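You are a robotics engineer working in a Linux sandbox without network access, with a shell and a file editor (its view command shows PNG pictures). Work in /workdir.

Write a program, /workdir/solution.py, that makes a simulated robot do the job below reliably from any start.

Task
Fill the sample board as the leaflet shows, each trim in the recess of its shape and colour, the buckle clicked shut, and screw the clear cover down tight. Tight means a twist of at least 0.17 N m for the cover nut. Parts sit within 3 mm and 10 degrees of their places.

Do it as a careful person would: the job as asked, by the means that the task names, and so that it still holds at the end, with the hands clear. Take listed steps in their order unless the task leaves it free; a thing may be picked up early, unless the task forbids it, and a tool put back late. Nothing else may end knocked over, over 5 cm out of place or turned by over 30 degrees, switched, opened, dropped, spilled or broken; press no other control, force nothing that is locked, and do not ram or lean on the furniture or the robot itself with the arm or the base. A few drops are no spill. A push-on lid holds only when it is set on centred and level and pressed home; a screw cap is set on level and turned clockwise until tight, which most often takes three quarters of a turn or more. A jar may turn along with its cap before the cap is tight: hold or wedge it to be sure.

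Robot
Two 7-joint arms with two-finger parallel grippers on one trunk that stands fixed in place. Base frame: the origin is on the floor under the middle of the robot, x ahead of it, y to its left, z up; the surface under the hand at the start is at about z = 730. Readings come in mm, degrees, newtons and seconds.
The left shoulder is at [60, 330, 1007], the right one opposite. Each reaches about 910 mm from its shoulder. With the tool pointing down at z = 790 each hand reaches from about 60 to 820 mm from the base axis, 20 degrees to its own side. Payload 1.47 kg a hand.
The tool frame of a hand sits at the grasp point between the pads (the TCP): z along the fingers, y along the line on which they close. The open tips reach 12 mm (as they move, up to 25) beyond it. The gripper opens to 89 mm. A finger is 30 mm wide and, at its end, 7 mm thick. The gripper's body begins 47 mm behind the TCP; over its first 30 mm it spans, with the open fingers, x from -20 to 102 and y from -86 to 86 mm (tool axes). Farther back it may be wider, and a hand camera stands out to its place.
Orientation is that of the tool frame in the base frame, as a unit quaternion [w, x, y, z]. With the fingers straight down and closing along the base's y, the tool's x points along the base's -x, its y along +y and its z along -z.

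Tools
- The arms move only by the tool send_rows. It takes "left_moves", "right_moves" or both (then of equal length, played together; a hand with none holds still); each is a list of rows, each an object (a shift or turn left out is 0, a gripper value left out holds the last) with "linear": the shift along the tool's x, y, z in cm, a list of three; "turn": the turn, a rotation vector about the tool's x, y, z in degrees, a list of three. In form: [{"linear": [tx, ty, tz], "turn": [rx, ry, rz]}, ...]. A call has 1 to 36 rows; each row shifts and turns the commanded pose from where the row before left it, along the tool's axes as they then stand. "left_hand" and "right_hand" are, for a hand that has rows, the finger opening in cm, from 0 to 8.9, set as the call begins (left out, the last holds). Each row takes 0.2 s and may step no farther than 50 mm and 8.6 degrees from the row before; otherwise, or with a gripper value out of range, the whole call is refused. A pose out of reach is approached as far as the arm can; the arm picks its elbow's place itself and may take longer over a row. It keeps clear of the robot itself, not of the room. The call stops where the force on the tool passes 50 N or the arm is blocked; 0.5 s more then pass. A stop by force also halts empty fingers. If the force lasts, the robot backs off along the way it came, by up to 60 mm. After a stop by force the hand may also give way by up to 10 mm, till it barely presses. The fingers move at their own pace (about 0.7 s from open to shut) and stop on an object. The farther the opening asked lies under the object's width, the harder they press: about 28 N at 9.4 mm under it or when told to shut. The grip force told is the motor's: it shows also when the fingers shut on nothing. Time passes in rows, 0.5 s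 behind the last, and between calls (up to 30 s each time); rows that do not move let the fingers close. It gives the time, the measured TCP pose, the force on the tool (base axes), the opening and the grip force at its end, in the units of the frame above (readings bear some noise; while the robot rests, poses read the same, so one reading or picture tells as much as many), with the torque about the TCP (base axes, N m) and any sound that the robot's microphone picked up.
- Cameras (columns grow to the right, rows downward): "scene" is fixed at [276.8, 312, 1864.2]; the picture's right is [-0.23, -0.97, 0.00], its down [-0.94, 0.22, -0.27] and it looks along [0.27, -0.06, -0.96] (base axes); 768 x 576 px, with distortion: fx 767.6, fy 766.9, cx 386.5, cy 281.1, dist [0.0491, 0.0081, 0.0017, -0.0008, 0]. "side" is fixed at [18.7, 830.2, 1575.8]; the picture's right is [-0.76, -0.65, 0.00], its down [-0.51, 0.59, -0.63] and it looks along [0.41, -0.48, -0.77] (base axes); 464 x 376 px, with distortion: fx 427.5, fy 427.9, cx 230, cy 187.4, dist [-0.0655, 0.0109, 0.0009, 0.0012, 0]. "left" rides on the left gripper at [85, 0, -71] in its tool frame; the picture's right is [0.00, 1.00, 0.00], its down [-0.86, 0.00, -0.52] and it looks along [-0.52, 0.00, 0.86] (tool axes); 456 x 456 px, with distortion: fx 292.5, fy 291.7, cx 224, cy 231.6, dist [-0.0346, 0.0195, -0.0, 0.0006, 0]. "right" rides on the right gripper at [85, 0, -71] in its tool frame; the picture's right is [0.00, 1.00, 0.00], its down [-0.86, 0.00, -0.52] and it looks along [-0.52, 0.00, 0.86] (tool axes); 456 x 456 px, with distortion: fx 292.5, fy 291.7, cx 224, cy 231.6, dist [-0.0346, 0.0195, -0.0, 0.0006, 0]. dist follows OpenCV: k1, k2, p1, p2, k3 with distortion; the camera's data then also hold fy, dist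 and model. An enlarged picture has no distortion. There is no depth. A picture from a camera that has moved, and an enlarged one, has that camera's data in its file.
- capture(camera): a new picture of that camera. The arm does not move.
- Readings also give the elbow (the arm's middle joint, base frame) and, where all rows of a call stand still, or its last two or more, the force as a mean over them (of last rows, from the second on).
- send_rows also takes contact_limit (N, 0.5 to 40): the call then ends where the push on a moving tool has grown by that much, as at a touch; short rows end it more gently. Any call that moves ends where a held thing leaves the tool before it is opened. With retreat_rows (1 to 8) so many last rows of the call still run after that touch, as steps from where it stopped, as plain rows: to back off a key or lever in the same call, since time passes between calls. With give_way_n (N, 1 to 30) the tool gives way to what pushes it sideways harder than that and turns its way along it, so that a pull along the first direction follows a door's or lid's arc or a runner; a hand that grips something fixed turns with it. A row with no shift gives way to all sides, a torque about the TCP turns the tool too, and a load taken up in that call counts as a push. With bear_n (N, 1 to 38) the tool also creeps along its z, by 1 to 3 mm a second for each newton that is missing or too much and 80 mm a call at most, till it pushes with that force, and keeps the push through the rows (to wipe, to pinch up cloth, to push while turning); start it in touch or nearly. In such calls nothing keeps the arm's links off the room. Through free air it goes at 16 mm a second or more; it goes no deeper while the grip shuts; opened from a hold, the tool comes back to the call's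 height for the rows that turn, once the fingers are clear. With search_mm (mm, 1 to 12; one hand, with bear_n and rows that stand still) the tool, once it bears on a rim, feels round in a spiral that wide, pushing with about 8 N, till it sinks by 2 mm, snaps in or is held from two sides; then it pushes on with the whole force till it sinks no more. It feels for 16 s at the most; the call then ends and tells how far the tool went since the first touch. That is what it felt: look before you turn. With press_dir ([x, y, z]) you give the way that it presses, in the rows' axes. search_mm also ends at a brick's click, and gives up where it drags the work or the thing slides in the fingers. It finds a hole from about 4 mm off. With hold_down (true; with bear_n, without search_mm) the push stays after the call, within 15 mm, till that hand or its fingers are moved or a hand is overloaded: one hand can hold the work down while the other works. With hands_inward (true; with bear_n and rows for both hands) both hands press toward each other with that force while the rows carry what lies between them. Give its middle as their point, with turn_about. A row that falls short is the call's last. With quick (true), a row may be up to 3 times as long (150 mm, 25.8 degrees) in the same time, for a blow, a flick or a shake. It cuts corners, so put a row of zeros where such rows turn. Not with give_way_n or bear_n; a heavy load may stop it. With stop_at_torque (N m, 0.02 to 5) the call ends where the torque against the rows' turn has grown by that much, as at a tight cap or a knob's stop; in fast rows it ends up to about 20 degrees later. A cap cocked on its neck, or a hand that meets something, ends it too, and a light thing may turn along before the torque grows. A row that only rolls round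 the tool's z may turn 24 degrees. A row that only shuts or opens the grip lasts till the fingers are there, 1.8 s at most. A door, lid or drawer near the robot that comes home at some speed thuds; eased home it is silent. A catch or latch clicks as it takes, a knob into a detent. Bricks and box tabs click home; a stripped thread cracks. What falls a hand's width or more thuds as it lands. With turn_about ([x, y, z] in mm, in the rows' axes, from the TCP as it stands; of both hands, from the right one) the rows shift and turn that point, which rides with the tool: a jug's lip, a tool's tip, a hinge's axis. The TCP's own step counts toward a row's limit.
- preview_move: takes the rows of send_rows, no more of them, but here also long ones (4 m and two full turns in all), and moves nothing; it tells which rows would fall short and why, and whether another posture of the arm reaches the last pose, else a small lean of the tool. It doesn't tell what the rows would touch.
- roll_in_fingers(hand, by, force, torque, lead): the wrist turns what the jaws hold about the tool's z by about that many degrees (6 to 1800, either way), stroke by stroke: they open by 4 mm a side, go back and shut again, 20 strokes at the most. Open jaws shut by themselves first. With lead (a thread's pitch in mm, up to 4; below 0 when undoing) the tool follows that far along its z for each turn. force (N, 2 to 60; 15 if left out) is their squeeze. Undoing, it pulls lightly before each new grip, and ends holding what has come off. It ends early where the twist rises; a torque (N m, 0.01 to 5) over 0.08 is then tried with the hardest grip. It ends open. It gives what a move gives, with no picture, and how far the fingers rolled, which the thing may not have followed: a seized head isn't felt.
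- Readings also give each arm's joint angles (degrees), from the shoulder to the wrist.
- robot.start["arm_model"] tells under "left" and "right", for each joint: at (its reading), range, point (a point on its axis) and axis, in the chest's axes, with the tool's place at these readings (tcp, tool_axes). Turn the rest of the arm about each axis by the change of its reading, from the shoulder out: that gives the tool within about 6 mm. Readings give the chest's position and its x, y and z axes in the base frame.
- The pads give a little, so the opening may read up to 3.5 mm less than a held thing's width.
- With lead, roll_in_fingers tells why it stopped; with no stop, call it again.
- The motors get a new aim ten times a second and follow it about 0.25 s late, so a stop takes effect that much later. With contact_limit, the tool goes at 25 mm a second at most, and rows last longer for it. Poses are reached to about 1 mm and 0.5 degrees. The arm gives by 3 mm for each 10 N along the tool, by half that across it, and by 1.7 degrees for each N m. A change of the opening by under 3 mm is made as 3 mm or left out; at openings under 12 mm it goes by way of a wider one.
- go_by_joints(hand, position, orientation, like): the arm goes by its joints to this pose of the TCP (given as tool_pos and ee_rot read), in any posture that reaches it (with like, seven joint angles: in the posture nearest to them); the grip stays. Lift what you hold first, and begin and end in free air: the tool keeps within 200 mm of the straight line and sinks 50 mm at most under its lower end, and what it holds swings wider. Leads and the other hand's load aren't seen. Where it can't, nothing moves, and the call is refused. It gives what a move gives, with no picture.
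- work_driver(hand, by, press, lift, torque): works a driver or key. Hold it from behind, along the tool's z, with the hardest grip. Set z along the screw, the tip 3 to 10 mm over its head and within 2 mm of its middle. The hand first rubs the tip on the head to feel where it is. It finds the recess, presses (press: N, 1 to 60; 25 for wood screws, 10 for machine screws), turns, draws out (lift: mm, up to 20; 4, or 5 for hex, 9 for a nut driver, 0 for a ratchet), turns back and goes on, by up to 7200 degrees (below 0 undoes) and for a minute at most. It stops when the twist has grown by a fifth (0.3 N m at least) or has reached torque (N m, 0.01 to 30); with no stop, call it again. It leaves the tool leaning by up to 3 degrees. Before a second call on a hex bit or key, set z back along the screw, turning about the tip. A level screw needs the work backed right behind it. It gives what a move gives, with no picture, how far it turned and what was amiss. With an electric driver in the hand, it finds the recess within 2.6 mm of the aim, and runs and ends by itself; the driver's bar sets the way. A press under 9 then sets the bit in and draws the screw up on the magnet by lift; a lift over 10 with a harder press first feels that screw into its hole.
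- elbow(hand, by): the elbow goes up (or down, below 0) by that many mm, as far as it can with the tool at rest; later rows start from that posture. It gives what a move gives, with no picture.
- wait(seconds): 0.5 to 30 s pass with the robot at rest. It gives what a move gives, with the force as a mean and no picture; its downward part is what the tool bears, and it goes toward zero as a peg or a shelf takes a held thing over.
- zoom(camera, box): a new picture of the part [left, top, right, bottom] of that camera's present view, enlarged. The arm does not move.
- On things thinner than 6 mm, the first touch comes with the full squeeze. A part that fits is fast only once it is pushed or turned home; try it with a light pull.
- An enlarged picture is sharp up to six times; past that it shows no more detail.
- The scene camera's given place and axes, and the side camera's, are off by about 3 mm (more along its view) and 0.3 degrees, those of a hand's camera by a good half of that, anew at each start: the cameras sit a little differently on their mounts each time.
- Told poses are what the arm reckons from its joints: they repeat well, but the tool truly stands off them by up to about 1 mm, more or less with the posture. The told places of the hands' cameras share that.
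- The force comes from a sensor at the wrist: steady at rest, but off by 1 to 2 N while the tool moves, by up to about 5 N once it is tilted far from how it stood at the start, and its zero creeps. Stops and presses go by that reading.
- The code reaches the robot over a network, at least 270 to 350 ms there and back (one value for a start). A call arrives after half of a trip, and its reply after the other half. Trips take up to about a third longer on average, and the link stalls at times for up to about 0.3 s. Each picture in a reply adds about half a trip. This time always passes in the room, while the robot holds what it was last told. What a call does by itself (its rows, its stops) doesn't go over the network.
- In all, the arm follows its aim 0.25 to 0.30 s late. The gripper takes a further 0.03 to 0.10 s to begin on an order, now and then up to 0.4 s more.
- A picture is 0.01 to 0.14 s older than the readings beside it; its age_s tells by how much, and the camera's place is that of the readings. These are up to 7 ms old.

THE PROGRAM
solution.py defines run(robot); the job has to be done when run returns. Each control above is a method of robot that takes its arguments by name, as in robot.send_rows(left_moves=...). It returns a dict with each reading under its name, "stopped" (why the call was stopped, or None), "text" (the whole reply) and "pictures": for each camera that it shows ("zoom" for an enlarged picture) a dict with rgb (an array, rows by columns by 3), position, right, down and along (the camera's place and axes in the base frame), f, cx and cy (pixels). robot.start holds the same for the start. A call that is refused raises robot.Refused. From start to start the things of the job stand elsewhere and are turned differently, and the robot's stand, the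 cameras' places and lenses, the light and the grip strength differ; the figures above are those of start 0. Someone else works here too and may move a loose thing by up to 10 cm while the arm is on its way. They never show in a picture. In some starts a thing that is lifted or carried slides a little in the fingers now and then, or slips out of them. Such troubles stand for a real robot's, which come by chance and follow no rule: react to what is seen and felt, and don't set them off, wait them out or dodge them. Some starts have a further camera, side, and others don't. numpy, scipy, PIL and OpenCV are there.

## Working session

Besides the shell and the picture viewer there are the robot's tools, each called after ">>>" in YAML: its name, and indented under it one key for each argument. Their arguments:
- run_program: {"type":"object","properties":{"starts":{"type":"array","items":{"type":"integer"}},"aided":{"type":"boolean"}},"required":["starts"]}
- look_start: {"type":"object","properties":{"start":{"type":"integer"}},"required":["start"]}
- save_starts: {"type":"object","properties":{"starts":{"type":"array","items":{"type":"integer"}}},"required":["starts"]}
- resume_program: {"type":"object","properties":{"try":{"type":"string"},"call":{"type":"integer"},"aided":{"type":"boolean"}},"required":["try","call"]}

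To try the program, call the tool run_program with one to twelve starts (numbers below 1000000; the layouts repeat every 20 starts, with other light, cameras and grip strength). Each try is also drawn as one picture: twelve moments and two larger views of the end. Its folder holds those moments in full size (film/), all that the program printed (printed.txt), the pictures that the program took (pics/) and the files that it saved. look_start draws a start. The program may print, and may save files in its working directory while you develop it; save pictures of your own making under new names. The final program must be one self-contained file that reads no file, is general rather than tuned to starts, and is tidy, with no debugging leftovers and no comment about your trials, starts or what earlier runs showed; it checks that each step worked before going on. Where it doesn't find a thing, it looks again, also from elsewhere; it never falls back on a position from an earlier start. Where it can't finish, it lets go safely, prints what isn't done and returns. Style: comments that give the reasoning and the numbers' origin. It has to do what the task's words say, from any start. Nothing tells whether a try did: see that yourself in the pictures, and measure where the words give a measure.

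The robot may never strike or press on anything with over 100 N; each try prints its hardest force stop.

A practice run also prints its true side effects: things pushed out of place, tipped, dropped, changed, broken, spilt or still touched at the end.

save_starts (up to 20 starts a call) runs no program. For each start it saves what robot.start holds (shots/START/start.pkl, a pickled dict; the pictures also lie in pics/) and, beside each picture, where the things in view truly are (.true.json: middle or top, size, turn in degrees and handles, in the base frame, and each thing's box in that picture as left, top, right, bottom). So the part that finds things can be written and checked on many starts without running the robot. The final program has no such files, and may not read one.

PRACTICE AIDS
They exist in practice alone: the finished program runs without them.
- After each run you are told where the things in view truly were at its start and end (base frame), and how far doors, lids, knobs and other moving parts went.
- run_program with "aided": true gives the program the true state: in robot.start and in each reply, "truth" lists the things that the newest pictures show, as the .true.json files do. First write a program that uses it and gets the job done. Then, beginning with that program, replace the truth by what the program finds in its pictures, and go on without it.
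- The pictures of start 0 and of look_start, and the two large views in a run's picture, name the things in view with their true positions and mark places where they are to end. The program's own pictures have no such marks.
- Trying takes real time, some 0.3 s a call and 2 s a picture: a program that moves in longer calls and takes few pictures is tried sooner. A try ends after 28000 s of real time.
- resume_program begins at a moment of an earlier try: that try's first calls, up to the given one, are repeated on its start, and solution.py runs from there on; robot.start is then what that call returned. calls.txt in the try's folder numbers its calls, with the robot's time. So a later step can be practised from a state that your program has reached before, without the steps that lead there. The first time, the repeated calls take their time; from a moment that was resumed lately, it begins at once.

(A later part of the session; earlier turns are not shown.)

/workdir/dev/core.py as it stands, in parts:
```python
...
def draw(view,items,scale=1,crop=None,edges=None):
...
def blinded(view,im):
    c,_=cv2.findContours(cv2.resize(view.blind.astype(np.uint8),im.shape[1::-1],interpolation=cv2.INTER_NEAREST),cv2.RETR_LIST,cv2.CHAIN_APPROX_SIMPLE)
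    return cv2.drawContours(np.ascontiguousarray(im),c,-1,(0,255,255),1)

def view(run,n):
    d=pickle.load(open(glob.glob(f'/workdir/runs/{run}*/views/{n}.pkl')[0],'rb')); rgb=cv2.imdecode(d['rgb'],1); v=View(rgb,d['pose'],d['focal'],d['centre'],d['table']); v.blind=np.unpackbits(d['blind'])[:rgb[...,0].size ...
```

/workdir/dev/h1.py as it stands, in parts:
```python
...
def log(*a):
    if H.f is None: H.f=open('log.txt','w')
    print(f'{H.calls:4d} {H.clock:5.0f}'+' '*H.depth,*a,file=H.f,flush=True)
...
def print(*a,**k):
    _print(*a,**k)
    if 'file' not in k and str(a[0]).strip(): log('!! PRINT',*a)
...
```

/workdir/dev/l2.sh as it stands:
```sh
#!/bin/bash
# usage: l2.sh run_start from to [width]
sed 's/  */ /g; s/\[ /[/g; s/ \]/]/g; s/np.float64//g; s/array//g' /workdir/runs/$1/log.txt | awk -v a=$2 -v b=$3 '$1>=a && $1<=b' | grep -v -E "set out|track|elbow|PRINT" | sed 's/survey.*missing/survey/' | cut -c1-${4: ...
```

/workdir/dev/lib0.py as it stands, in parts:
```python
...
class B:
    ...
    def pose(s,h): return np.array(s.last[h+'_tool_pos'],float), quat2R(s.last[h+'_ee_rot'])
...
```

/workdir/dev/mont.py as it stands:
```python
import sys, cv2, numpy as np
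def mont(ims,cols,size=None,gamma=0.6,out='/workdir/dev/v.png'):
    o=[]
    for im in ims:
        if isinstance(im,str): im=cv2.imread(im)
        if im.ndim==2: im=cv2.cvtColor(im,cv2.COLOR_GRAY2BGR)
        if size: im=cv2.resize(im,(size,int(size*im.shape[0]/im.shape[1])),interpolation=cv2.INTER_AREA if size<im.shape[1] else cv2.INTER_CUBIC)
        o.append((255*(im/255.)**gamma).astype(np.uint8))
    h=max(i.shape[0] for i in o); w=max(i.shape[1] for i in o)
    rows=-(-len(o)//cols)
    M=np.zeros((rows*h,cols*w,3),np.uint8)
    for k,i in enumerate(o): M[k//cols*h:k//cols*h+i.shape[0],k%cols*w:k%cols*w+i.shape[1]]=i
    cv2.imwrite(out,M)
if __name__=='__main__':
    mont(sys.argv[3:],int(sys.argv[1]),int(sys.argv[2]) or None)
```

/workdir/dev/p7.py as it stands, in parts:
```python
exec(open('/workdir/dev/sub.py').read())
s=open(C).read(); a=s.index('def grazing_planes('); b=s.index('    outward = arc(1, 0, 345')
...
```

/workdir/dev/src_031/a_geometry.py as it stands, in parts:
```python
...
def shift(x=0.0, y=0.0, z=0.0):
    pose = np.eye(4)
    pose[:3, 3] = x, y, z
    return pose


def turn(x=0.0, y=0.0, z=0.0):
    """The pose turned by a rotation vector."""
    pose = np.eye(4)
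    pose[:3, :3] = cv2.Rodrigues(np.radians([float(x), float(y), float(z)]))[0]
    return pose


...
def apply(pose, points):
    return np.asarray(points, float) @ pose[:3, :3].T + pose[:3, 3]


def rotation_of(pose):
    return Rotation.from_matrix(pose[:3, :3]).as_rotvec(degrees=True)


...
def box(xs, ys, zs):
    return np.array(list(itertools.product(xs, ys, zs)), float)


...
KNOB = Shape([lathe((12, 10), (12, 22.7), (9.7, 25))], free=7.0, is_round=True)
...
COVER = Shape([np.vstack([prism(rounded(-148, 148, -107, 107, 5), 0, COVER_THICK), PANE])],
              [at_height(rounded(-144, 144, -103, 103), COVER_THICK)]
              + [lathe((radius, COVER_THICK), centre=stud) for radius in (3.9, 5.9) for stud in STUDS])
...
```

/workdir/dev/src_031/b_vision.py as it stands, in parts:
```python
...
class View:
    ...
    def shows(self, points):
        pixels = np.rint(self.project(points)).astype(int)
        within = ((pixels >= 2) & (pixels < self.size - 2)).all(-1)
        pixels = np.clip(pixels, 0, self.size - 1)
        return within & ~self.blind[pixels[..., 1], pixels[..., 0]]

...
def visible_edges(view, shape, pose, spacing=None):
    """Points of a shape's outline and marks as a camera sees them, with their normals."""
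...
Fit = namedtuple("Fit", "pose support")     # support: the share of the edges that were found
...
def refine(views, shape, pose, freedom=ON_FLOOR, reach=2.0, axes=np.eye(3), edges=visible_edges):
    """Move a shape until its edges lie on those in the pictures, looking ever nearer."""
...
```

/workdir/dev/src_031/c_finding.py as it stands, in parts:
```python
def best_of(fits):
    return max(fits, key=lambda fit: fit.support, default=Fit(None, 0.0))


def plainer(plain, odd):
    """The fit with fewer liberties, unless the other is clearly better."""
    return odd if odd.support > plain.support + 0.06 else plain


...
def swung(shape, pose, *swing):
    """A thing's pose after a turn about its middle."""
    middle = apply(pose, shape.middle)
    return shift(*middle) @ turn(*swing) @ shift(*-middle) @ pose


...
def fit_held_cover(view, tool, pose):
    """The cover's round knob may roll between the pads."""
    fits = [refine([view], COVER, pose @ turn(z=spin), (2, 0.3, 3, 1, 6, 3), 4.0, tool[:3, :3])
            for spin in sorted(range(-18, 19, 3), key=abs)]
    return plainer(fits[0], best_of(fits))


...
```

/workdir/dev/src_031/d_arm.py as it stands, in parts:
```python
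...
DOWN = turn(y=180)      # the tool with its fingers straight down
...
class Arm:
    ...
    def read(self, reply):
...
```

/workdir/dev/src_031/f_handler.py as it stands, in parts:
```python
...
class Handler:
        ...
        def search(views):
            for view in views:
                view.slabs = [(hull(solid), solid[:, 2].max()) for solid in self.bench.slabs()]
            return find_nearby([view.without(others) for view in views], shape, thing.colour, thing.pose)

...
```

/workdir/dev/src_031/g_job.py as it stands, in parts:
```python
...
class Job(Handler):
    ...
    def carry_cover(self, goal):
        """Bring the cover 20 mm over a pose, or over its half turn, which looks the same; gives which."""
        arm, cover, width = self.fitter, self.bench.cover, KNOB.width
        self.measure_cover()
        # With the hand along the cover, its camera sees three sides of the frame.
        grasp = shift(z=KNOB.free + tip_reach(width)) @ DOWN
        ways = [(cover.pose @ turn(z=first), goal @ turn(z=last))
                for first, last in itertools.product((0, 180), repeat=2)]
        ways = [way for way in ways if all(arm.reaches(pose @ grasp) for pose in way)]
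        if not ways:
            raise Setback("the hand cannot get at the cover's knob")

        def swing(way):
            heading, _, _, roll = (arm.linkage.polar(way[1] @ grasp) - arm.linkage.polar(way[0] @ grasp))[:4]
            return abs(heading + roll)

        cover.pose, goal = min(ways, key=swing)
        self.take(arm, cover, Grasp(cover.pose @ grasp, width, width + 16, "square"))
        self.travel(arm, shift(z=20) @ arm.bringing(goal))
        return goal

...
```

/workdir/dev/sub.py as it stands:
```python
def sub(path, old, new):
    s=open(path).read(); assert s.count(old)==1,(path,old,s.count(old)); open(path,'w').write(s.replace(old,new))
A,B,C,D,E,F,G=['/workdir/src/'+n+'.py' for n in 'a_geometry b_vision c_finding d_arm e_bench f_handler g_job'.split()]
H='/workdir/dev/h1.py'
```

```bash
cd /workdir && dev/l2.sh 031_start72 520 700 210 | grep -v "check \[" | head -42; echo; dev/l2.sh 031_start73 495 600 200 | grep -v "check \[" | head -20
```

```text
 522 1111 board [514.49 199.96 0.98] yaw -90.0 tilt 0.0 sup [0.94, 0.96] view 144
 522 1111 DONE check_trims
 532 1126 cover [484.33 496.53 0.89] yaw 5.9 tilt 0.0 rel [-296.55 -30.4 -0.09] yaw 95.9 tilt 0.0 sup [0.79, 0.79] view 146
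 536 1138 take cover left square polar [21. 456. 33. 164. 0. 0.] gap 40 24.0 24.1 27.9 N held [0.34 0. 31.76] F [-0.6 0.1 -0.4] sup [0.73] view 147
 542 1145 hold [0.34 0.13 -0.41] [-0.46 -14.7 -15.4] sup [0.91] view 148
 547 1150 hold [0.81 0.2 -8.85] [-5.9 38.04 39.91] sup [0.65] view 149
 552 1157 hold [0.81 -0.11 -0.36] [-3.14 -2.71 -13.39] sup [0.43] view 150
 557 1162 hold [-1.79 0.02 -8.52] [3.69 10.44 12.37] sup [0.49] view 151
 558 1167 !! SETBACK in lay_cover it keeps turning in the fingers sup [] view 151
 559 1173 !! SETBACK in pass_over the left hand did not get where it should sup [] view 151
 559 1173 !! goal [490.63 497.68 32.94] yaw -151.3 tilt 149.6 at [491.2 500.2 41.6] yaw -150.9 tilt 150.2 [0.3 40.4 -24.3 96.6 10.5 76. 3.6]
 560 1175 emptied [('cover', 24.1)]
 561 1180 !! SETBACK in pass_over the left hand did not get where it should sup [] view 151
 561 1180 !! goal [172.87 640.1 320.] yaw -110.0 tilt 180.0 at [175.9 635.3 315.7] yaw -110.4 tilt 178.8 [-21.2 -38.9 -34.7 131. -22.2 83.1 22.9]
 571 1182 recheck lost ['far cover nut', 'near cover nut'] board False
 571 1182 survey ['far cover nut', 'near cover nut', 'cover'] sup [0.8, 0.84] view 152
 580 1182 survey [] sup [0.81, 0.83, 0.75, 0.75] view 153
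 592 1215 board [514.65 199.81 1.11] yaw -90.1 tilt 0.0 sup [0.86, 0.95] view 155
 596 1227 SEATED 25 mm ladder buckle [-0.05 -0.32 -0.28] yaw 0.2 tilt 0.7 truth err [-0.4 -0.03 0.49] 0 tilt 0 sup [0.82] view 157
 606 1240 board [514.51 199.94 0.99] yaw -90.1 tilt 0.0 sup [0.94, 0.96] view 159
 606 1240 DONE check_trims
 616 1256 cover [466.85 514.87 0.99] yaw 26.7 tilt 0.0 rel [-314.87 -48.04 0.] yaw 116.8 tilt 0.0 sup [0.84, 0.85] view 161
 620 1267 take cover left square polar [24. 447. 33. 182. 0. 0.] gap 40 24.0 24.1 28.3 N held [0.71 0. 32.] F [-0.1 0.7 -0.5] sup [0.74] view 162
 626 1275 hold [-0.01 -0.01 0.33] [-0.22 -0.26 0.04] sup [0.73] view 163
 628 1284 lower [0.18 0.16 -0.68] 0.1 F [-0.3 0.6 -3.]
 640 1297 cover [515.12 200.12 42.06] yaw -90.0 tilt 0.2 rel [-0.18 0.61 41.07] yaw 0.0 tilt 0.2 sup [0.65, 0.67] view 165
 640 1297 DONE lay_cover cover
 644 1309 locate far cover nut [300.04 -108.87 1.06] yaw -3.9 tilt 0.0 moved [-0.33 -0.85 1.06] sup [0.12, 0.19, 0.76, 0.81] view 167
 648 1318 take far cover nut left square polar [-61. 500. 30. 57. 0. -0.] gap 34 21.5 21.8 27.8 N held [0.82 -0. 28.8] F [-0.3 0.4 -0.3] sup [0.91] view 168
 653 1329 hold [-0.2 0.03 -0.01] [-0. -0.3 0.] sup [0.84, 0.87] view 170
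 655 1335 lower [-0.26 -0.47 0.57] -0.3 F [0.1 0.4 -0.1]
 657 1338 on stud [-0.13 0.6 5.92] sup [] view 170
 666 1353 nut [-0.19 -0.22 6.05] 205 preload -0.01 21.8 sup [0.79] view 172
 669 1358 turn (170, 20, 0.08) False 170 (21.8, 28.0, ([-0.5, 1.4, 2.2]))
 675 1366 nut [-0.1 -0.27 5.65] 205 preload -0.02 21.5 sup [0.85] view 174
 678 1372 turn (170, 20, 0.08) False 170 (21.5, 27.4, ([2. , 2.2, 1.1]))
 684 1380 nut [0.16 -0.72 5.59] 205 preload 0.02 21.5 sup [0.86] view 176
 687 1385 turn (170, 20, 0.08) False 170 (21.5, 27.7, ([-0.5, 1.2, 1.9]))
 693 1392 nut [-0.02 -0.9 4.97] 205 preload 0.0 21.8 sup [0.88] view 178
 696 1398 turn (170, 20, 0.08) False 170 (21.8, 27.5, ([-0.5, 1.2, 2.7]))

 499 1027 hold [-0.01 -0.02 0.01] [-0.05 -0.21 0.03] sup [0.83] view 146
 501 1032 lower [-0.11 -0.02 12.89] 0.2 F [-0.7 0.7 -1.9]
 506 1033 hold [0.02 0.08 -0.94] [-0.25 -13.03 -13.77] sup [0.99] view 147
 511 1038 !! SETBACK in see_hold the cover has slid in the fingers sup [0.28] view 148
 514 1051 emptied [('cover', 24.0)]
 525 1056 recheck lost [] board True
 525 1056 survey [] sup [0.82, 0.91, 0.9] view 149
 537 1082 board [465.15 299.24 1.3] yaw -89.9 tilt 0.0 sup [0.95, 0.92] view 151
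 541 1093 SEATED 25 mm ladder buckle [0.39 0.52 -1.21] yaw 0.7 tilt 1.4 truth err [-0.16 0.03 0.13] 1 tilt 0 sup [0.75] view 153
 551 1105 board [465.47 299.49 1.14] yaw -90.0 tilt 0.0 sup [0.93, 0.95] view 155
 551 1105 DONE check_trims
 561 1120 cover [403.75 592.31 1.11] yaw 174.9 tilt 0.0 rel [-292.87 -61.5 -0.03] yaw -95.1 tilt 0.0 sup [0.74, 0.75] view 157
 565 1129 take cover left square polar [37. 432. 33. 318. -0. 0.] gap 40 24.0 24.0 27.1 N held [0.32 0. 32.05] F [-0.3 0.5 0.3] sup [0.69] view 158
 571 1137 hold [-0.1 -0.19 1.24] [-1. 0.02 -0.53] sup [0.68] view 159
 573 1145 lower [-0.42 0.32 -0.66] 0.2 F [-0.3 0.6 -2.3]
 585 1158 cover [465.89 298.55 42.15] yaw -90.0 tilt 0.0 rel [0.94 0.41 41.02] yaw -0.1 tilt 0.0 sup [0.69, 0.76] view 161
 585 1158 DONE lay_cover cover
 589 1168 locate far cover nut [289.94 375.77 1.3] yaw -3.9 tilt 0.0 moved [-0.02 0.57 1.3] sup [0.13, 0.19, 0.73, 0.78] view 163
 593 1177 take far cover nut left square polar [11. 241. 30. 165. 0. 0.] gap 34 21.5 22.0 27.0 N held [-7. -0. 29.1] F [-0.8 0.4 0.4] sup [0.9] view 164
 598 1188 hold [0.01 -0.02 -0.] [0.04 -0.35 0.] sup [0.7, 0.91] view 166
```

```bash
cd /workdir && cat dev/core.py; grep -l "NOT seated" runs/031*/log.txt; dev/l2.sh 031_start77 0 160 200 | tail -22
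```

```text
import glob,sys,pickle,json,time
sys.path.insert(0,'/workdir/dev')
exec(compile(''.join(open(f).read() for f in sorted(glob.glob('/workdir/src/*.py'))),'/workdir/dev/joined.py','exec'))
open('/workdir/dev/joined.py','w').write(''.join(open(f).read() for f in sorted(glob.glob('/workdir/src/*.py'))))
from mont import mont
np.set_printoptions(precision=2,suppress=True,linewidth=200)
def draw(view,items,scale=1,crop=None,edges=None):
    im=(255*(view.rgb/255.)**.6).astype(np.uint8)[:,:,::-1]; o=np.zeros(2)
    if crop is not None:
        c=view.project(crop[0]); r=int(crop[1]/view.pixel_size(crop[0])); o=np.rint(c)-r
        im=cv2.getRectSubPix(np.ascontiguousarray(im),(2*r+1,2*r+1),tuple(np.rint(c))); scale=crop[2]/(2*r+1)
    im=cv2.resize(im,None,fx=scale,fy=scale,interpolation=cv2.INTER_CUBIC if scale>1 else cv2.INTER_AREA)
    for shape,pose in items:
        p,n=(edges or visible_edges)(view,shape,pose)
        for u in (view.project(apply(pose,p))-o+.5)*scale-.5:
            if abs(u).max()<1e4: cv2.circle(im,tuple(np.rint(u*16).astype(int)),14,(0,0,255),-1,cv2.LINE_AA,4)
    return im
def show(pose): return f'{pose[:3,3]} yaw {wrap(yaw_of(pose)):.1f} tilt {tilt_of(pose):.1f}'
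def oldview(run,name):
    pic=list(pickle.load(open(f'/workdir/runs/{run}/{name}.pkl','rb'))['pictures'].values())[0]
    D0=np.load('/workdir/dev/ba.npy')[:6]+np.array([0,.517,-.856,0,0,0])*5.8
    T=shift(*(pic['position']-[0,0,730])); T[:3,:3]=Rotation.from_matrix(np.array([pic['right'],pic['down'],pic['along']]).T).as_matrix()
    return View(pic['rgb'],T@shift(*D0[:3])@turn(*D0[3:]),pic['f'],(pic['cx'],pic['cy']))
def load(run,name):
    d=pickle.load(open(f'/workdir/runs/{run}/{name}.pkl','rb')); v=View(d['rgb'],d['pose'],d['focal'],d['centre'],d.get('table',np.float32((-.44,4.35,.03)))); v.blind=d['blind']; v.d=d; return v
def blinded(view,im):
    c,_=cv2.findContours(cv2.resize(view.blind.astype(np.uint8),im.shape[1::-1],interpolation=cv2.INTER_NEAREST),cv2.RETR_LIST,cv2.CHAIN_APPROX_SIMPLE)
    return cv2.drawContours(np.ascontiguousarray(im),c,-1,(0,255,255),1)

def view(run,n):
    d=pickle.load(open(glob.glob(f'/workdir/runs/{run}*/views/{n}.pkl')[0],'rb')); rgb=cv2.imdecode(d['rgb'],1); v=View(rgb,d['pose'],d['focal'],d['centre'],d['table']); v.blind=np.unpackbits(d['blind'])[:rgb[...,0].size].reshape(rgb.shape[:2])>0; v.d=d; return v
runs/031_start77/log.txt
runs/031_start79/log.txt
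 80 181 lower [0.36 -0.14 -0.51] -0.1 F [0.3 0.2 0.6]
 85 189 SEATED green rope lock [-0.05 0.07 -0.72] yaw -0.9 tilt 1.5 truth err [0.4 -0.86 -0.17] 0 tilt 0 sup [0.73] view 22
 89 199 locate yellow rope lock [404.9 -287.05 1.09] yaw -68.1 tilt 0.0 moved [-2.12 -0.48 1.09] truth err [-0.1 -1.05 0.64] 1 tilt 0 sup [0.13, 0.18, 0.78, 0.79] view 24
 93 207 take yellow rope lock left square polar [-61. 707. 30. 173. 0. 0.] gap 49 37.3 36.9 28.0 N held [-0.49 0.15 28.66] F [0.1 0.2 0.3] sup [0.87] view 25
 97 217 hold [-0.71 -0.01 -0.01] [0.27 -0.41 -0.37] truth err [0.03 -0.05 0.92] 1 tilt 1 sup [0.74] view 27
 99 222 lower [0.68 0.36 2.49] -0.3 F [-0.3 0.1 0.7]
 102 228 lower [-0.32 0.15 -0.11] 0.3 F [0.1 0. 0.5]
 107 235 SEATED yellow rope lock [0.29 0.74 -0.49] yaw -0.5 tilt 1.4 truth err [0.76 -0.79 -0.12] -0 tilt 0 sup [0.81] view 29
 118 245 recheck lost ['near cover nut'] board True
 118 245 survey ['red rope lock'] sup [0.78, 0.78, 0.43, 0.69] view 30
 118 245 !! guess red rope lock [552.5 -280. 0.] yaw 0.0 tilt 0.0
 118 245 !! mere look red rope lock [552.5 -280. 0.] yaw 0.0 tilt 0.0
 124 270 locate red rope lock [550.12 -283.87 -0.41] yaw -1.7 tilt 0.0 moved [-2.38 -3.87 -0.41] truth err [0.12 -0.87 -0.86] 0 tilt 0 sup [0.1, 0.16, 0.74, 0.78] view 32
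 124 270 !! mere look red rope lock [550.12 -283.87 -0.41] yaw -1.7 tilt 0.0
 124 270 !! SETBACK in seat_trim the red rope lock is where no hand can get at it sup [] view 32
 135 281 recheck lost ['near cover nut'] board True
 135 281 survey [] sup [0.79, 0.78, 0.55, 0.68] view 33
 141 304 locate red rope lock [550.1 -283.82 -0.22] yaw -1.9 tilt 0.0 moved [-2.12 -9.05 -0.22] truth err [0.1 -0.82 -0.67] 0 tilt 0 sup [0.1, 0.13, 0.12, 0.8] view 35
 145 313 take red rope lock right square polar [5. 492. 28. 173. 0. 0.] gap 49 37.3 36.9 27.6 N held [-0.39 0.15 29.42] F [0.1 -0.3 0.3] sup [0.87] view 36
 149 323 lower [-0.01 -0.25 -0.32] 0.0 F [-0.3 -0.5 0.7]
 151 326 aside [420. -80. 0.] yaw -10.2 tilt 0.0
 159 351 locate red rope lock [420.35 -80.69 0.15] yaw -10.4 tilt 0.0 moved [0.41 -0.46 0.15] truth err [0.35 -0.69 -0.3] -0 tilt 0 sup [0.09, 0.19, 0.76, 0.77] view 38
```

```bash
cd /workdir && cat > dev/j1.py <<'EOF'
exec(open('/workdir/dev/core.py').read())
ims=[]
for run,n in (('028_start63',133),('031_start72',148),('031_start73',147),('031_start73',146)):
    v=view(run,n); tool=v.d['tool']; pose=tool@v.d['held']
    fits=[refine([v],COVER,pose@turn(z=s),(2,0.3,3,1,6,3),4.0,tool[:3,:3]) for s in sorted(range(-18,19,3),key=abs)]
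    print(run,n,[(round(f.support,2),int(v.shows(apply(f.pose,visible_edges(v,COVER,f.pose)[0])).sum())) for f in fits])
    f=fit_held_cover(v,tool,pose)
    ims+=[blinded(v,draw(v,[(COVER,fits[0].pose)],0.45)),blinded(v,draw(v,[(COVER,f.pose)],0.45))]
mont(ims,4)
EOF
cat dev/mont.py; python3 dev/j1.py
```

```text
import sys, cv2, numpy as np
def mont(ims,cols,size=None,gamma=0.6,out='/workdir/dev/v.png'):
    o=[]
    for im in ims:
        if isinstance(im,str): im=cv2.imread(im)
        if im.ndim==2: im=cv2.cvtColor(im,cv2.COLOR_GRAY2BGR)
        if size: im=cv2.resize(im,(size,int(size*im.shape[0]/im.shape[1])),interpolation=cv2.INTER_AREA if size<im.shape[1] else cv2.INTER_CUBIC)
        o.append((255*(im/255.)**gamma).astype(np.uint8))
    h=max(i.shape[0] for i in o); w=max(i.shape[1] for i in o)
    rows=-(-len(o)//cols)
    M=np.zeros((rows*h,cols*w,3),np.uint8)
    for k,i in enumerate(o): M[k//cols*h:k//cols*h+i.shape[0],k%cols*w:k%cols*w+i.shape[1]]=i
    cv2.imwrite(out,M)
if __name__=='__main__':
    mont(sys.argv[3:],int(sys.argv[1]),int(sys.argv[2]) or None)
028_start63 133 [(np.float64(0.73), 138), (np.float64(0.45), 148), (np.float64(0.42), 147), (np.float64(0.46), 147), (np.float64(0.42), 148), (np.float64(0.47), 138), (np.float64(0.36), 139), (np.float64(0.47), 137), (np.float64(0.47), 137), (np.float64(0.13), 163), (np.float64(0.96), 41), (np.float64(0.66), 116), (np.float64(0.92), 38)]
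031_start72 148 [(np.float64(0.72), 138), (np.float64(0.42), 147), (np.float64(0.47), 151), (np.float64(0.38), 140), (np.float64(0.38), 156), (np.float64(0.17), 130), (np.float64(0.4), 141), (np.float64(0.14), 142), (np.float64(0.25), 108), (np.float64(0.17), 191), (np.float64(0.26), 91), (np.float64(0.35), 389), (np.float64(0.91), 35)]
031_start73 147 [(np.float64(0.84), 132), (np.float64(0.53), 135), (np.float64(0.68), 142), (np.float64(0.46), 133), (np.float64(0.68), 142), (np.float64(0.47), 133), (np.float64(0.5), 134), (np.float64(0.01), 338), (np.float64(0.5), 135), (np.float64(0.18), 44), (np.float64(0.41), 152), (np.float64(0.24), 40), (np.float64(0.99), 34)]
031_start73 146 [(np.float64(0.83), 135), (np.float64(0.55), 137), (np.float64(0.47), 147), (np.float64(0.36), 135), (np.float64(0.67), 144), (np.float64(0.48), 133), (np.float64(0.51), 136), (np.float64(0.01), 743), (np.float64(0.5), 136), (np.float64(0.46), 352), (np.float64(0.4), 152), (np.float64(0.13), 102), (np.float64(0.38), 140)]
```

View /workdir/dev/v.png

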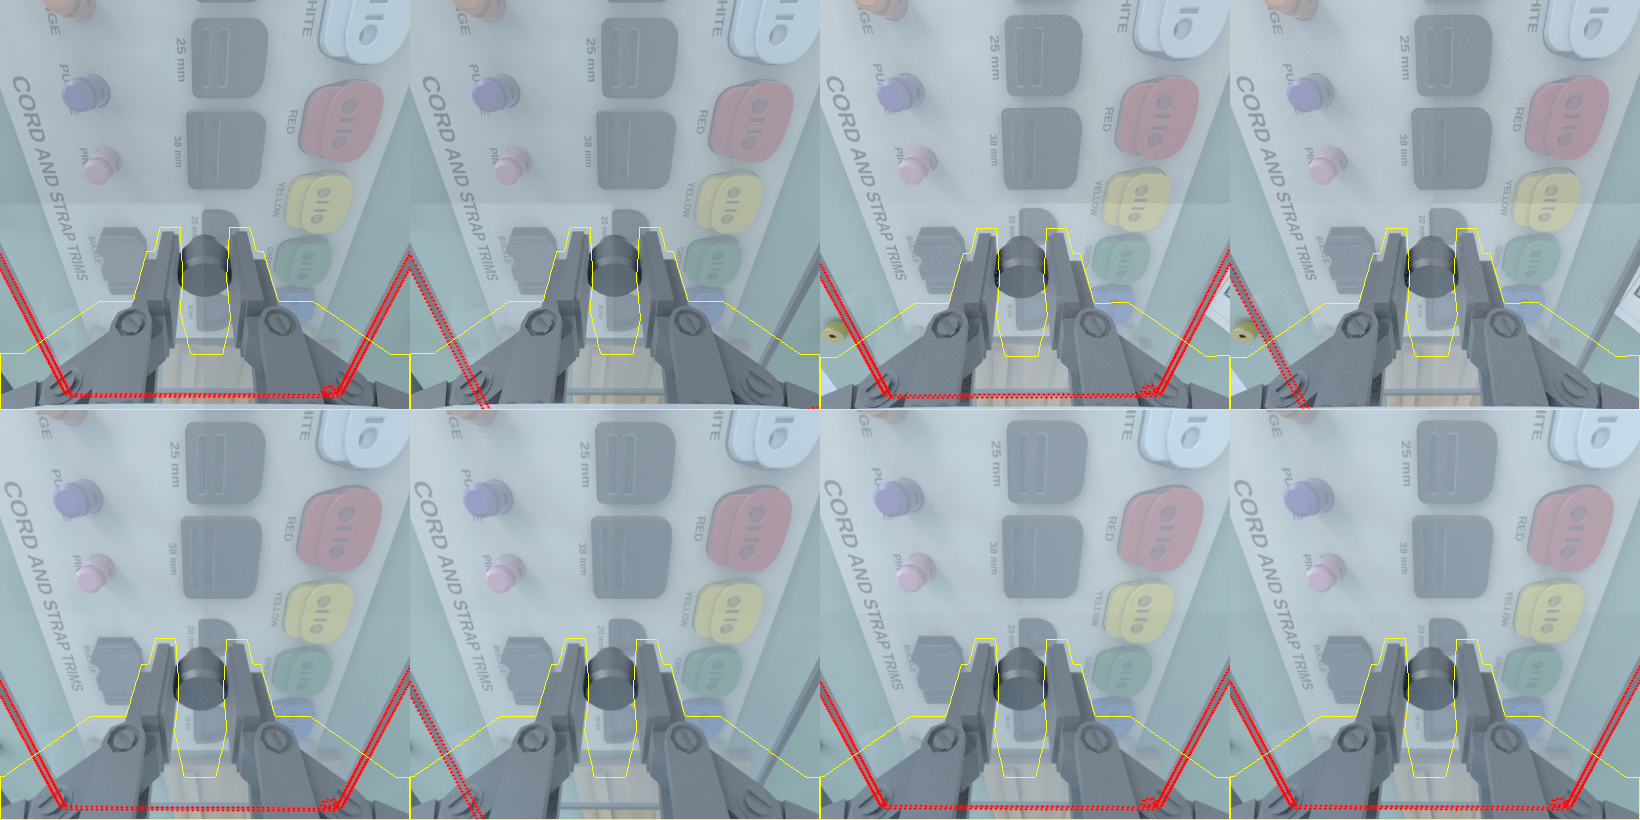

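```bash
cd /workdir && cat > dev/j2.py <<'EOF'
exec(open('/workdir/dev/core.py').read())
import re
cases=[]
for f in sorted(glob.glob('runs/0[23]*/log.txt')):
    L=open(f).read().splitlines(); on=False
    for i,l in enumerate(L):
        if ' take ' in l: on='take cover' in l
        if on and ' hold ' in l and 'SETB' not in l and 'view' in l:
            low=re.search(r'lower (\[[^\]]*\])',L[i+1])
            cases.append((f.split('/')[1],int(l.split()[-1]),low and low.group(1))); on=False
for run,n,low in cases:
    try: v=view(run,n)
    except Exception: continue
    tool=v.d['tool']; pose=tool@v.d['held']
    def rel(f): return f"{(inv(tool)@f.pose-v.d['held'])[2,3]:5.1f} {rotation_of(inv(tool)@f.pose@inv(v.d['held']))} {f.support:.2f}".ljust(32)
    a=refine([v],COVER,pose,(2,0.3,3,1,6,3),4.0,tool[:3,:3])
    b=refine([v],COVER,pose,(1,0.3,1,0.3,1,1),1.5,tool[:3,:3])
    print(run[:3],run[9:],rel(a),rel(b),low)
EOF
python3 dev/j2.py
```

```text
022 0   0.1 [ 0.12 -0.35  0.2 ] 0.70     0.1 [ 0.09 -0.35  0.2 ] 0.70   [-0.66  0.14 -0.03]
024 41   2.1 [-0.96  0.3   4.55] 0.58     0.0 [0.32 0.85 0.08] 0.18      [-0.82  0.21  4.97]
024 41   0.2 [-0.02 -0.35  0.17] 0.77     0.2 [-0.02 -0.33  0.17] 0.77   [-0.83 -0.16 -0.14]
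024 43   0.2 [-0.52  0.06  0.15] 0.82     0.1 [-0.4   0.07  0.12] 0.83   [ 0.7   0.68 12.82]
024 43   0.1 [-0.43  0.08  0.16] 0.82     0.1 [-0.33  0.09  0.13] 0.83   [-0.4   0.09 11.72]
024 44   0.1 [-0.24 -0.4   0.  ] 0.78     0.0 [-0.18 -0.39 -0.03] 0.78   [ 0.29 -0.4  -0.35]
024 47  -0.3 [ 0.23 -0.6   0.04] 0.73    -0.3 [ 0.17 -0.59  0.06] 0.73   [-0.55  0.46  8.67]
025 48   0.3 [ 0.06 -0.61  0.13] 0.75     0.3 [ 0.05 -0.6   0.13] 0.75   [-0.87 -0.54 -0.42]
025 49  -0.1 [-0.46 -0.31  0.32] 0.81    -0.1 [-0.36 -0.29  0.28] 0.82   [0.4  0.41 0.1 ]
025 50   0.4 [-1.35  0.6   3.77] 0.23    -0.7 [-0.07 -0.28  0.13] 0.80   [0.21 0.22 0.15]
025 52   0.2 [-0.09 -0.58  0.11] 0.75     0.2 [-0.07 -0.57  0.1 ] 0.76   [-0.3   0.03 -0.35]
025 54  -0.0 [-0.49  1.42  2.1 ] 0.45     0.1 [-0.36 -0.34  0.23] 0.84   [ 0.15 -0.33 -1.8 ]
025 55  -0.8 [-0.67  1.8   2.58] 0.48    -0.2 [-0.25 -0.35  0.2 ] 0.84   [ 0.33  0.47 -0.23]
025 57  -0.2 [-0.31  0.09  0.09] 0.83    -0.2 [-0.25  0.08  0.07] 0.84   [ 0.85 -0.54 -0.03]
025 58  -0.1 [-0.34 -0.01  0.21] 0.80    -0.1 [-0.27 -0.    0.19] 0.80   [0.81 0.44 0.23]
025 59  -0.8 [-0.29  1.75  2.48] 0.49    -0.1 [ 0.03 -0.33  0.2 ] 0.82   [ 0.06 -0.3  11.6 ]
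028 60   0.1 [ 0.01 -0.45  0.1 ] 0.67     0.1 [ 0.01 -0.45  0.1 ] 0.67   [-0.01  0.6  -0.44]
028 62  -0.0 [-0.13 -0.6   0.08] 0.78    -0.0 [-0.09 -0.58  0.07] 0.78   [-0.65 -0.16 -0.3 ]
028 63   0.3 [-0.04 -0.56 -0.07] 0.73     0.3 [-0.03 -0.55 -0.07] 0.73   [-0.18 -0.82 -3.39]
028 63   0.2 [ 0.01 -0.6  -0.  ] 0.73     0.2 [ 0.   -0.59  0.01] 0.73   [-0.42  0.19 -0.32]
028 65   0.2 [-0.18 -0.47 -0.03] 0.76     0.2 [-0.14 -0.47 -0.04] 0.76   [-0.52  0.19 -0.04]
028 66   0.1 [-0.19 -0.7   0.15] 0.71     0.1 [-0.14 -0.68  0.13] 0.70   [-0.06 -0.02  0.24]
028 67   1.5 [-0.82 -0.13  2.9 ] 0.60     1.4 [-0.58 -0.07  2.77] 0.60   [ 0.73 -0.15  0.04]
028 68   0.1 [ 0.01 -0.63 -0.12] 0.74     0.0 [ 0.01 -0.61 -0.13] 0.74   [-0.69 -0.31 -0.78]
028 69  -0.4 [-0.56  1.52  2.23] 0.43    -0.0 [-0.31 -0.27  0.18] 0.82   [-0.14 -0.76  0.45]
028 70  -0.5 [-0.01  1.31  2.08] 0.43    -0.2 [ 0.08 -0.44  0.17] 0.81   [0.55 0.32 5.9 ]
028 71  -0.6 [-0.43  1.56  0.59] 0.45    -0.1 [-0.15  1.18  0.15] 0.46   [-0.33 -0.62 -0.17]
031 61   0.4 [-0.01 -0.52  0.05] 0.69     0.4 [-0.01 -0.49  0.04] 0.69   [-0.11 -0.48 -0.63]
031 64   0.4 [ 0.17 -0.58  0.21] 0.68     0.3 [ 0.13 -0.57  0.22] 0.69   [-0.04 -0.59  5.99]
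031 72   0.5 [-0.04 -0.29 -0.06] 0.72     0.5 [-0.03 -0.28 -0.07] 0.71   None
031 72   0.3 [-0.22 -0.26  0.04] 0.73     0.3 [-0.16 -0.23  0.  ] 0.73   [ 0.18  0.16 -0.68]
031 73   0.2 [ 0.03 -0.38  0.02] 0.81     0.2 [ 0.03 -0.38 -0.  ] 0.81   None
031 73   1.5 [ 0.85 -1.78 -1.56] 0.54    -0.1 [-0.08 -0.5  -0.09] 0.83   [-0.42  0.32 -0.66]
031 74   0.2 [ 0.07 -0.41 -0.07] 0.80     0.2 [ 0.05 -0.42 -0.05] 0.80   [ 0.12  0.03 -0.12]
031 75  -0.4 [-0.16  1.5   2.2 ] 0.46    -0.1 [-0.02 -0.41  0.2 ] 0.82   None
031 76  -0.1 [-1.    1.12  4.32] 0.28     0.3 [-0.11 -0.13  0.33] 0.78   [ 0.35 -0.51 -1.02]
031 77   0.7 [-1.29  0.44  3.93] 0.23    -0.5 [-0.01 -0.36  0.22] 0.81   None
031 78   0.1 [-0.1  -0.22  0.28] 0.83     0.1 [-0.08 -0.22  0.27] 0.84   [ 0.22 -0.13  0.05]
031 79  -0.6 [-0.35  1.53  2.19] 0.46    -0.1 [-0.11 -0.33  0.13] 0.81   [-0.32 -0.45  0.25]
```

```bash
cd /workdir && cat > dev/j3.py <<'EOF'
exec(open('/workdir/dev/j2.py').read().split('for run,n,low')[0])
ims=[]
for run,n,low in cases:
    if run not in ('024_start41','028_start67','028_start71'): continue
    v=view(run,n); tool=v.d['tool']; pose=tool@v.d['held']; axes=tool[:3,:3]
    def rel(f): return f"{(inv(tool)@f.pose-v.d['held'])[:3,3]} {rotation_of(inv(tool)@f.pose@inv(v.d['held']))} {f.support:.2f} n {v.shows(apply(f.pose,visible_edges(v,COVER,f.pose)[0])).sum()}"
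    t=time.time()
    fits=[refine([v],COVER,swung(KNOB,shift(*axes[:,2]*z)@pose,*axes@(0,p,s)),(1,0.3,1,0.3,1,1),1.5,axes) for z in (0,3) for p in range(-12,13,2) for s in range(-12,13,1)]
    print(run,n,round(time.time()-t,1))
    fits.sort(key=lambda f:-f.support)
    for f in fits[:12:2]: print('  ',rel(f))
    ims.append(blinded(v,draw(v,[(COVER,fits[0].pose)],0.9))[450:])
mont(ims,2,gamma=1)
EOF
python3 dev/j3.py
```

```text
024_start41 193 12.7
   [-1.34 -0.39  0.97] [-0.01 -7.33 12.88] 0.89 n 50
   [0.32 0.07 0.87] [-0.09 -0.29  5.16] 0.83 n 143
   [-0.08  0.07  0.88] [-0.07 -0.32  5.14] 0.82 n 143
   [-0.85  0.05  0.92] [-0.04 -0.39  5.13] 0.79 n 141
   [ 0.6  -0.61 -1.32] [ 0.74 -0.16  5.18] 0.68 n 131
   [ 0.13 -0.13  2.44] [0.65 0.16 5.57] 0.66 n 151
024_start41 202 12.8
   [-2.02 -0.3   0.19] [ -0.15 -10.39  10.71] 0.88 n 48
   [-2.03 -0.32  0.27] [ -0.21 -10.87  11.22] 0.87 n 47
   [-2.43 -0.34  0.01] [ -0.07 -11.81  12.2 ] 0.86 n 46
   [-0.39 -0.    0.17] [-0.02 -0.36  0.17] 0.77 n 140
   [-0.01 -0.    0.16] [-0.02 -0.33  0.17] 0.77 n 141
   [-2.04 -0.26  0.08] [-0.07 -9.89 10.19] 0.76 n 55
028_start67 174 12.6
   [-2.41 -0.33  0.06] [  0.26 -10.07  13.76] 0.93 n 43
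   [-0.43  0.03  0.09] [ 0.08 -0.66  3.41] 0.85 n 143
   [-0.03  0.01  0.08] [ 0.05 -0.62  3.45] 0.85 n 143
   [-0.43  0.02  0.11] [ 0.06 -0.67  3.46] 0.84 n 143
   [-2.59 -0.24  0.23] [ 0.18 -8.7  12.26] 0.80 n 54
   [-2.51 -0.24  0.05] [ 0.28 -8.54 12.08] 0.79 n 54
028_start71 149 12.0
   [-1.88  0.41  0.5 ] [  0.2  -10.42 -11.8 ] 0.90 n 48
   [-2.28  0.43  0.26] [  0.05 -11.38 -12.78] 0.89 n 47
   [-2.69  0.21  0.63] [  0.14  -9.38 -10.69] 0.77 n 62
   [-1.7   0.29  0.88] [  0.36  -9.12 -10.48] 0.77 n 65
   [-1.37  0.37  0.23] [ 0.04 -8.6  -9.97] 0.75 n 66
   [-1.93  0.31  0.23] [-0.01 -8.64 -9.98] 0.74 n 65
```

View /workdir/dev/v.png

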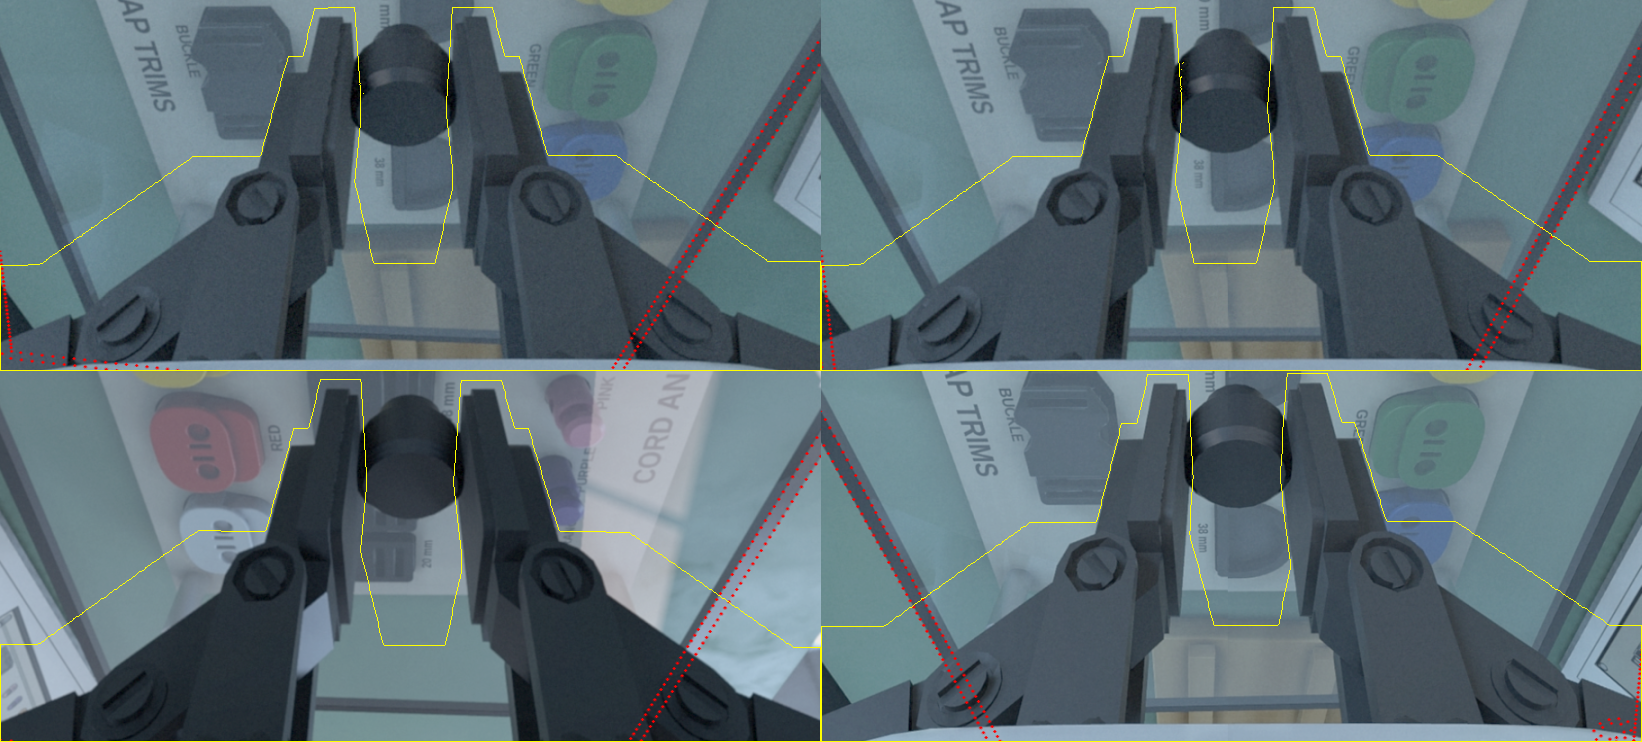

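```bash
cd /workdir && cat > /tmp/p.py <<'EOF'
exec(open('dev/sub.py').read())
sub(C,'''    """The cover's round knob may roll between the pads."""
    fits = [refine([view], COVER, pose @ turn(z=spin), (2, 0.3, 3, 1, 6, 3), 4.0, tool[:3, :3])
            for spin in sorted(range(-18, 19, 3), key=abs)]
    return plainer(fits[0], best_of(fits))
''','''    """The cover's pose in the jaws.  Its round knob may sink, tip and roll between the pads."""
    def in_sight(cover):
        return view.shows(apply(cover, visible_edges(view, COVER, cover)[0])).sum()

    def fit_from(sink, tip, roll):
        start = swung(KNOB, shift(*sink * axes[:, 2]) @ pose, *axes @ (0, tip, roll))
        found, support = refine([view], COVER, start, (1, 0.3, 1, 0.3, 1, 1), 1.5, axes)
        # One side of the frame alone fits many poses, so those that hide the other count less.
        return Fit(found, support * min(1.25 * in_sight(found) / max(in_sight(pose), 1), 1))

    axes = tool[:3, :3]
    fit = fit_from(0, 0, 0)
    if fit.support < 0.65:
        starts = box((0, 3), range(-6, 7, 2), range(-18, 19))
        fit = plainer(fit, best_of(fit_from(*start) for start in starts))
    return fit
''')
sub(G,"its camera sees three sides of the frame","its camera sees both long sides of the frame")
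EOF
python3 /tmp/p.py; cat > dev/j4.py <<'EOF'
exec(open('/workdir/dev/j2.py').read().split('for run,n,low')[0].replace("; on=False\n","\n").replace("splitlines()\n","splitlines(); on=False\n"))
for run,n,low in cases:
    try: v=view(run,n)
    except Exception: continue
    tool=v.d['tool']; pose=tool@v.d['held']; t=time.time(); f=fit_held_cover(v,tool,pose)
    if time.time()-t>1: print(run[:3],run[9:],n,f"{(inv(tool)@f.pose-v.d['held'])[2,3]:5.1f} {rotation_of(inv(tool)@f.pose@inv(v.d['held']))} abs {rotation_of(inv(tool)@f.pose@DOWN)} {f.support:.2f}",round(time.time()-t),low)
ims=[]
for n in (8,30,33):
    v=view('031_start77',n); ims.append(draw(v,[],crop=(np.array([550,-250,10.]),130,500)))
mont(ims,3,gamma=1)
EOF
python3 dev/j4.py; dev/l2.sh 031_start77 0 45 200 | grep survey
```

```text
024 41 193   0.9 [-0.09 -0.29  5.16] abs [-0.09 -0.41  5.19] 0.83 11 [-0.82  0.21  4.97]
024 41 194  -1.2 [0.61 1.39 0.72] abs [-0.34  1.55  5.34] 0.80 12 [ 0.33 -0.17  9.98]
024 43 147   0.3 [ 0.35 -1.08 -1.89] abs [-0.76 -2.87 -0.33] 0.84 11 [-0.01  0.4  13.26]
024 43 148   0.2 [ 0.29 -0.98 -1.95] abs [-0.47 -1.87 -0.35] 0.84 9 [-0.41 -0.03 13.12]
024 43 149   0.2 [ 0.18 -1.21 -1.95] abs [-0.25 -1.17 -0.4 ] 0.86 9 None
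024 47 182  -0.0 [-0.14 -1.91  0.07] abs [ 0.09 -2.16  0.04] 0.74 10 [-0.43  0.39  0.09]
028 67 174   0.1 [ 0.08 -0.66  3.41] abs [ 0.08 -0.49  3.68] 0.85 11 [ 0.73 -0.15  0.04]
028 70 149  -1.3 [ 0.2  -3.12  0.56] abs [-0.48 -3.05  0.2 ] 0.85 10 [-0.83  0.12 -0.59]
028 71 149   0.5 [ 0.07 -0.93 -2.06] abs [ 0.06 -1.09 -2.16] 0.74 9 [-0.33 -0.62 -0.17]
031 72 150  -0.3 [-0.06  1.32 -9.96] abs [-3.89 24.16 15.49] 0.61 18 None
031 72 151  -0.1 [-0.04  0.   -0.06] abs [-7.06 21.   11.2 ] 0.39 25 None
031 73 145   2.1 [-0.81 -0.12 -0.  ] abs [ 0.25 -0.48 -0.17] 0.81 10 [-0.17  0.06 12.36]
031 75 143   0.7 [-0.28 -2.41  2.32] abs [-0.   -0.35 -0.08] 0.88 11 [-0.1  -0.48 13.77]
031 75 146   0.2 [-0.01 -1.65 -1.9 ] abs [ 0.19  3.28 -0.31] 0.80 11 None
031 75 147  -1.3 [ 0.64 -0.56  0.5 ] abs [-0.07  3.18 -0.22] 0.71 11 [ 0.2   0.06 10.84]
031 75 148  -1.4 [ 0.5  -1.27  0.45] abs [-0.3   2.46 -0.26] 0.74 11 [ 0.6   0.29 -0.02]
031 77 151   0.1 [ 0.   -0.88 -2.07] abs [  0.57 -14.21  11.92] 0.93 8 None
 15 13 survey [] sup [0.81, 0.8, 0.69, 0.68] view 5
 39 70 survey ['red rope lock'] sup [0.8, 0.81, 0.69, 0.68] view 8
```

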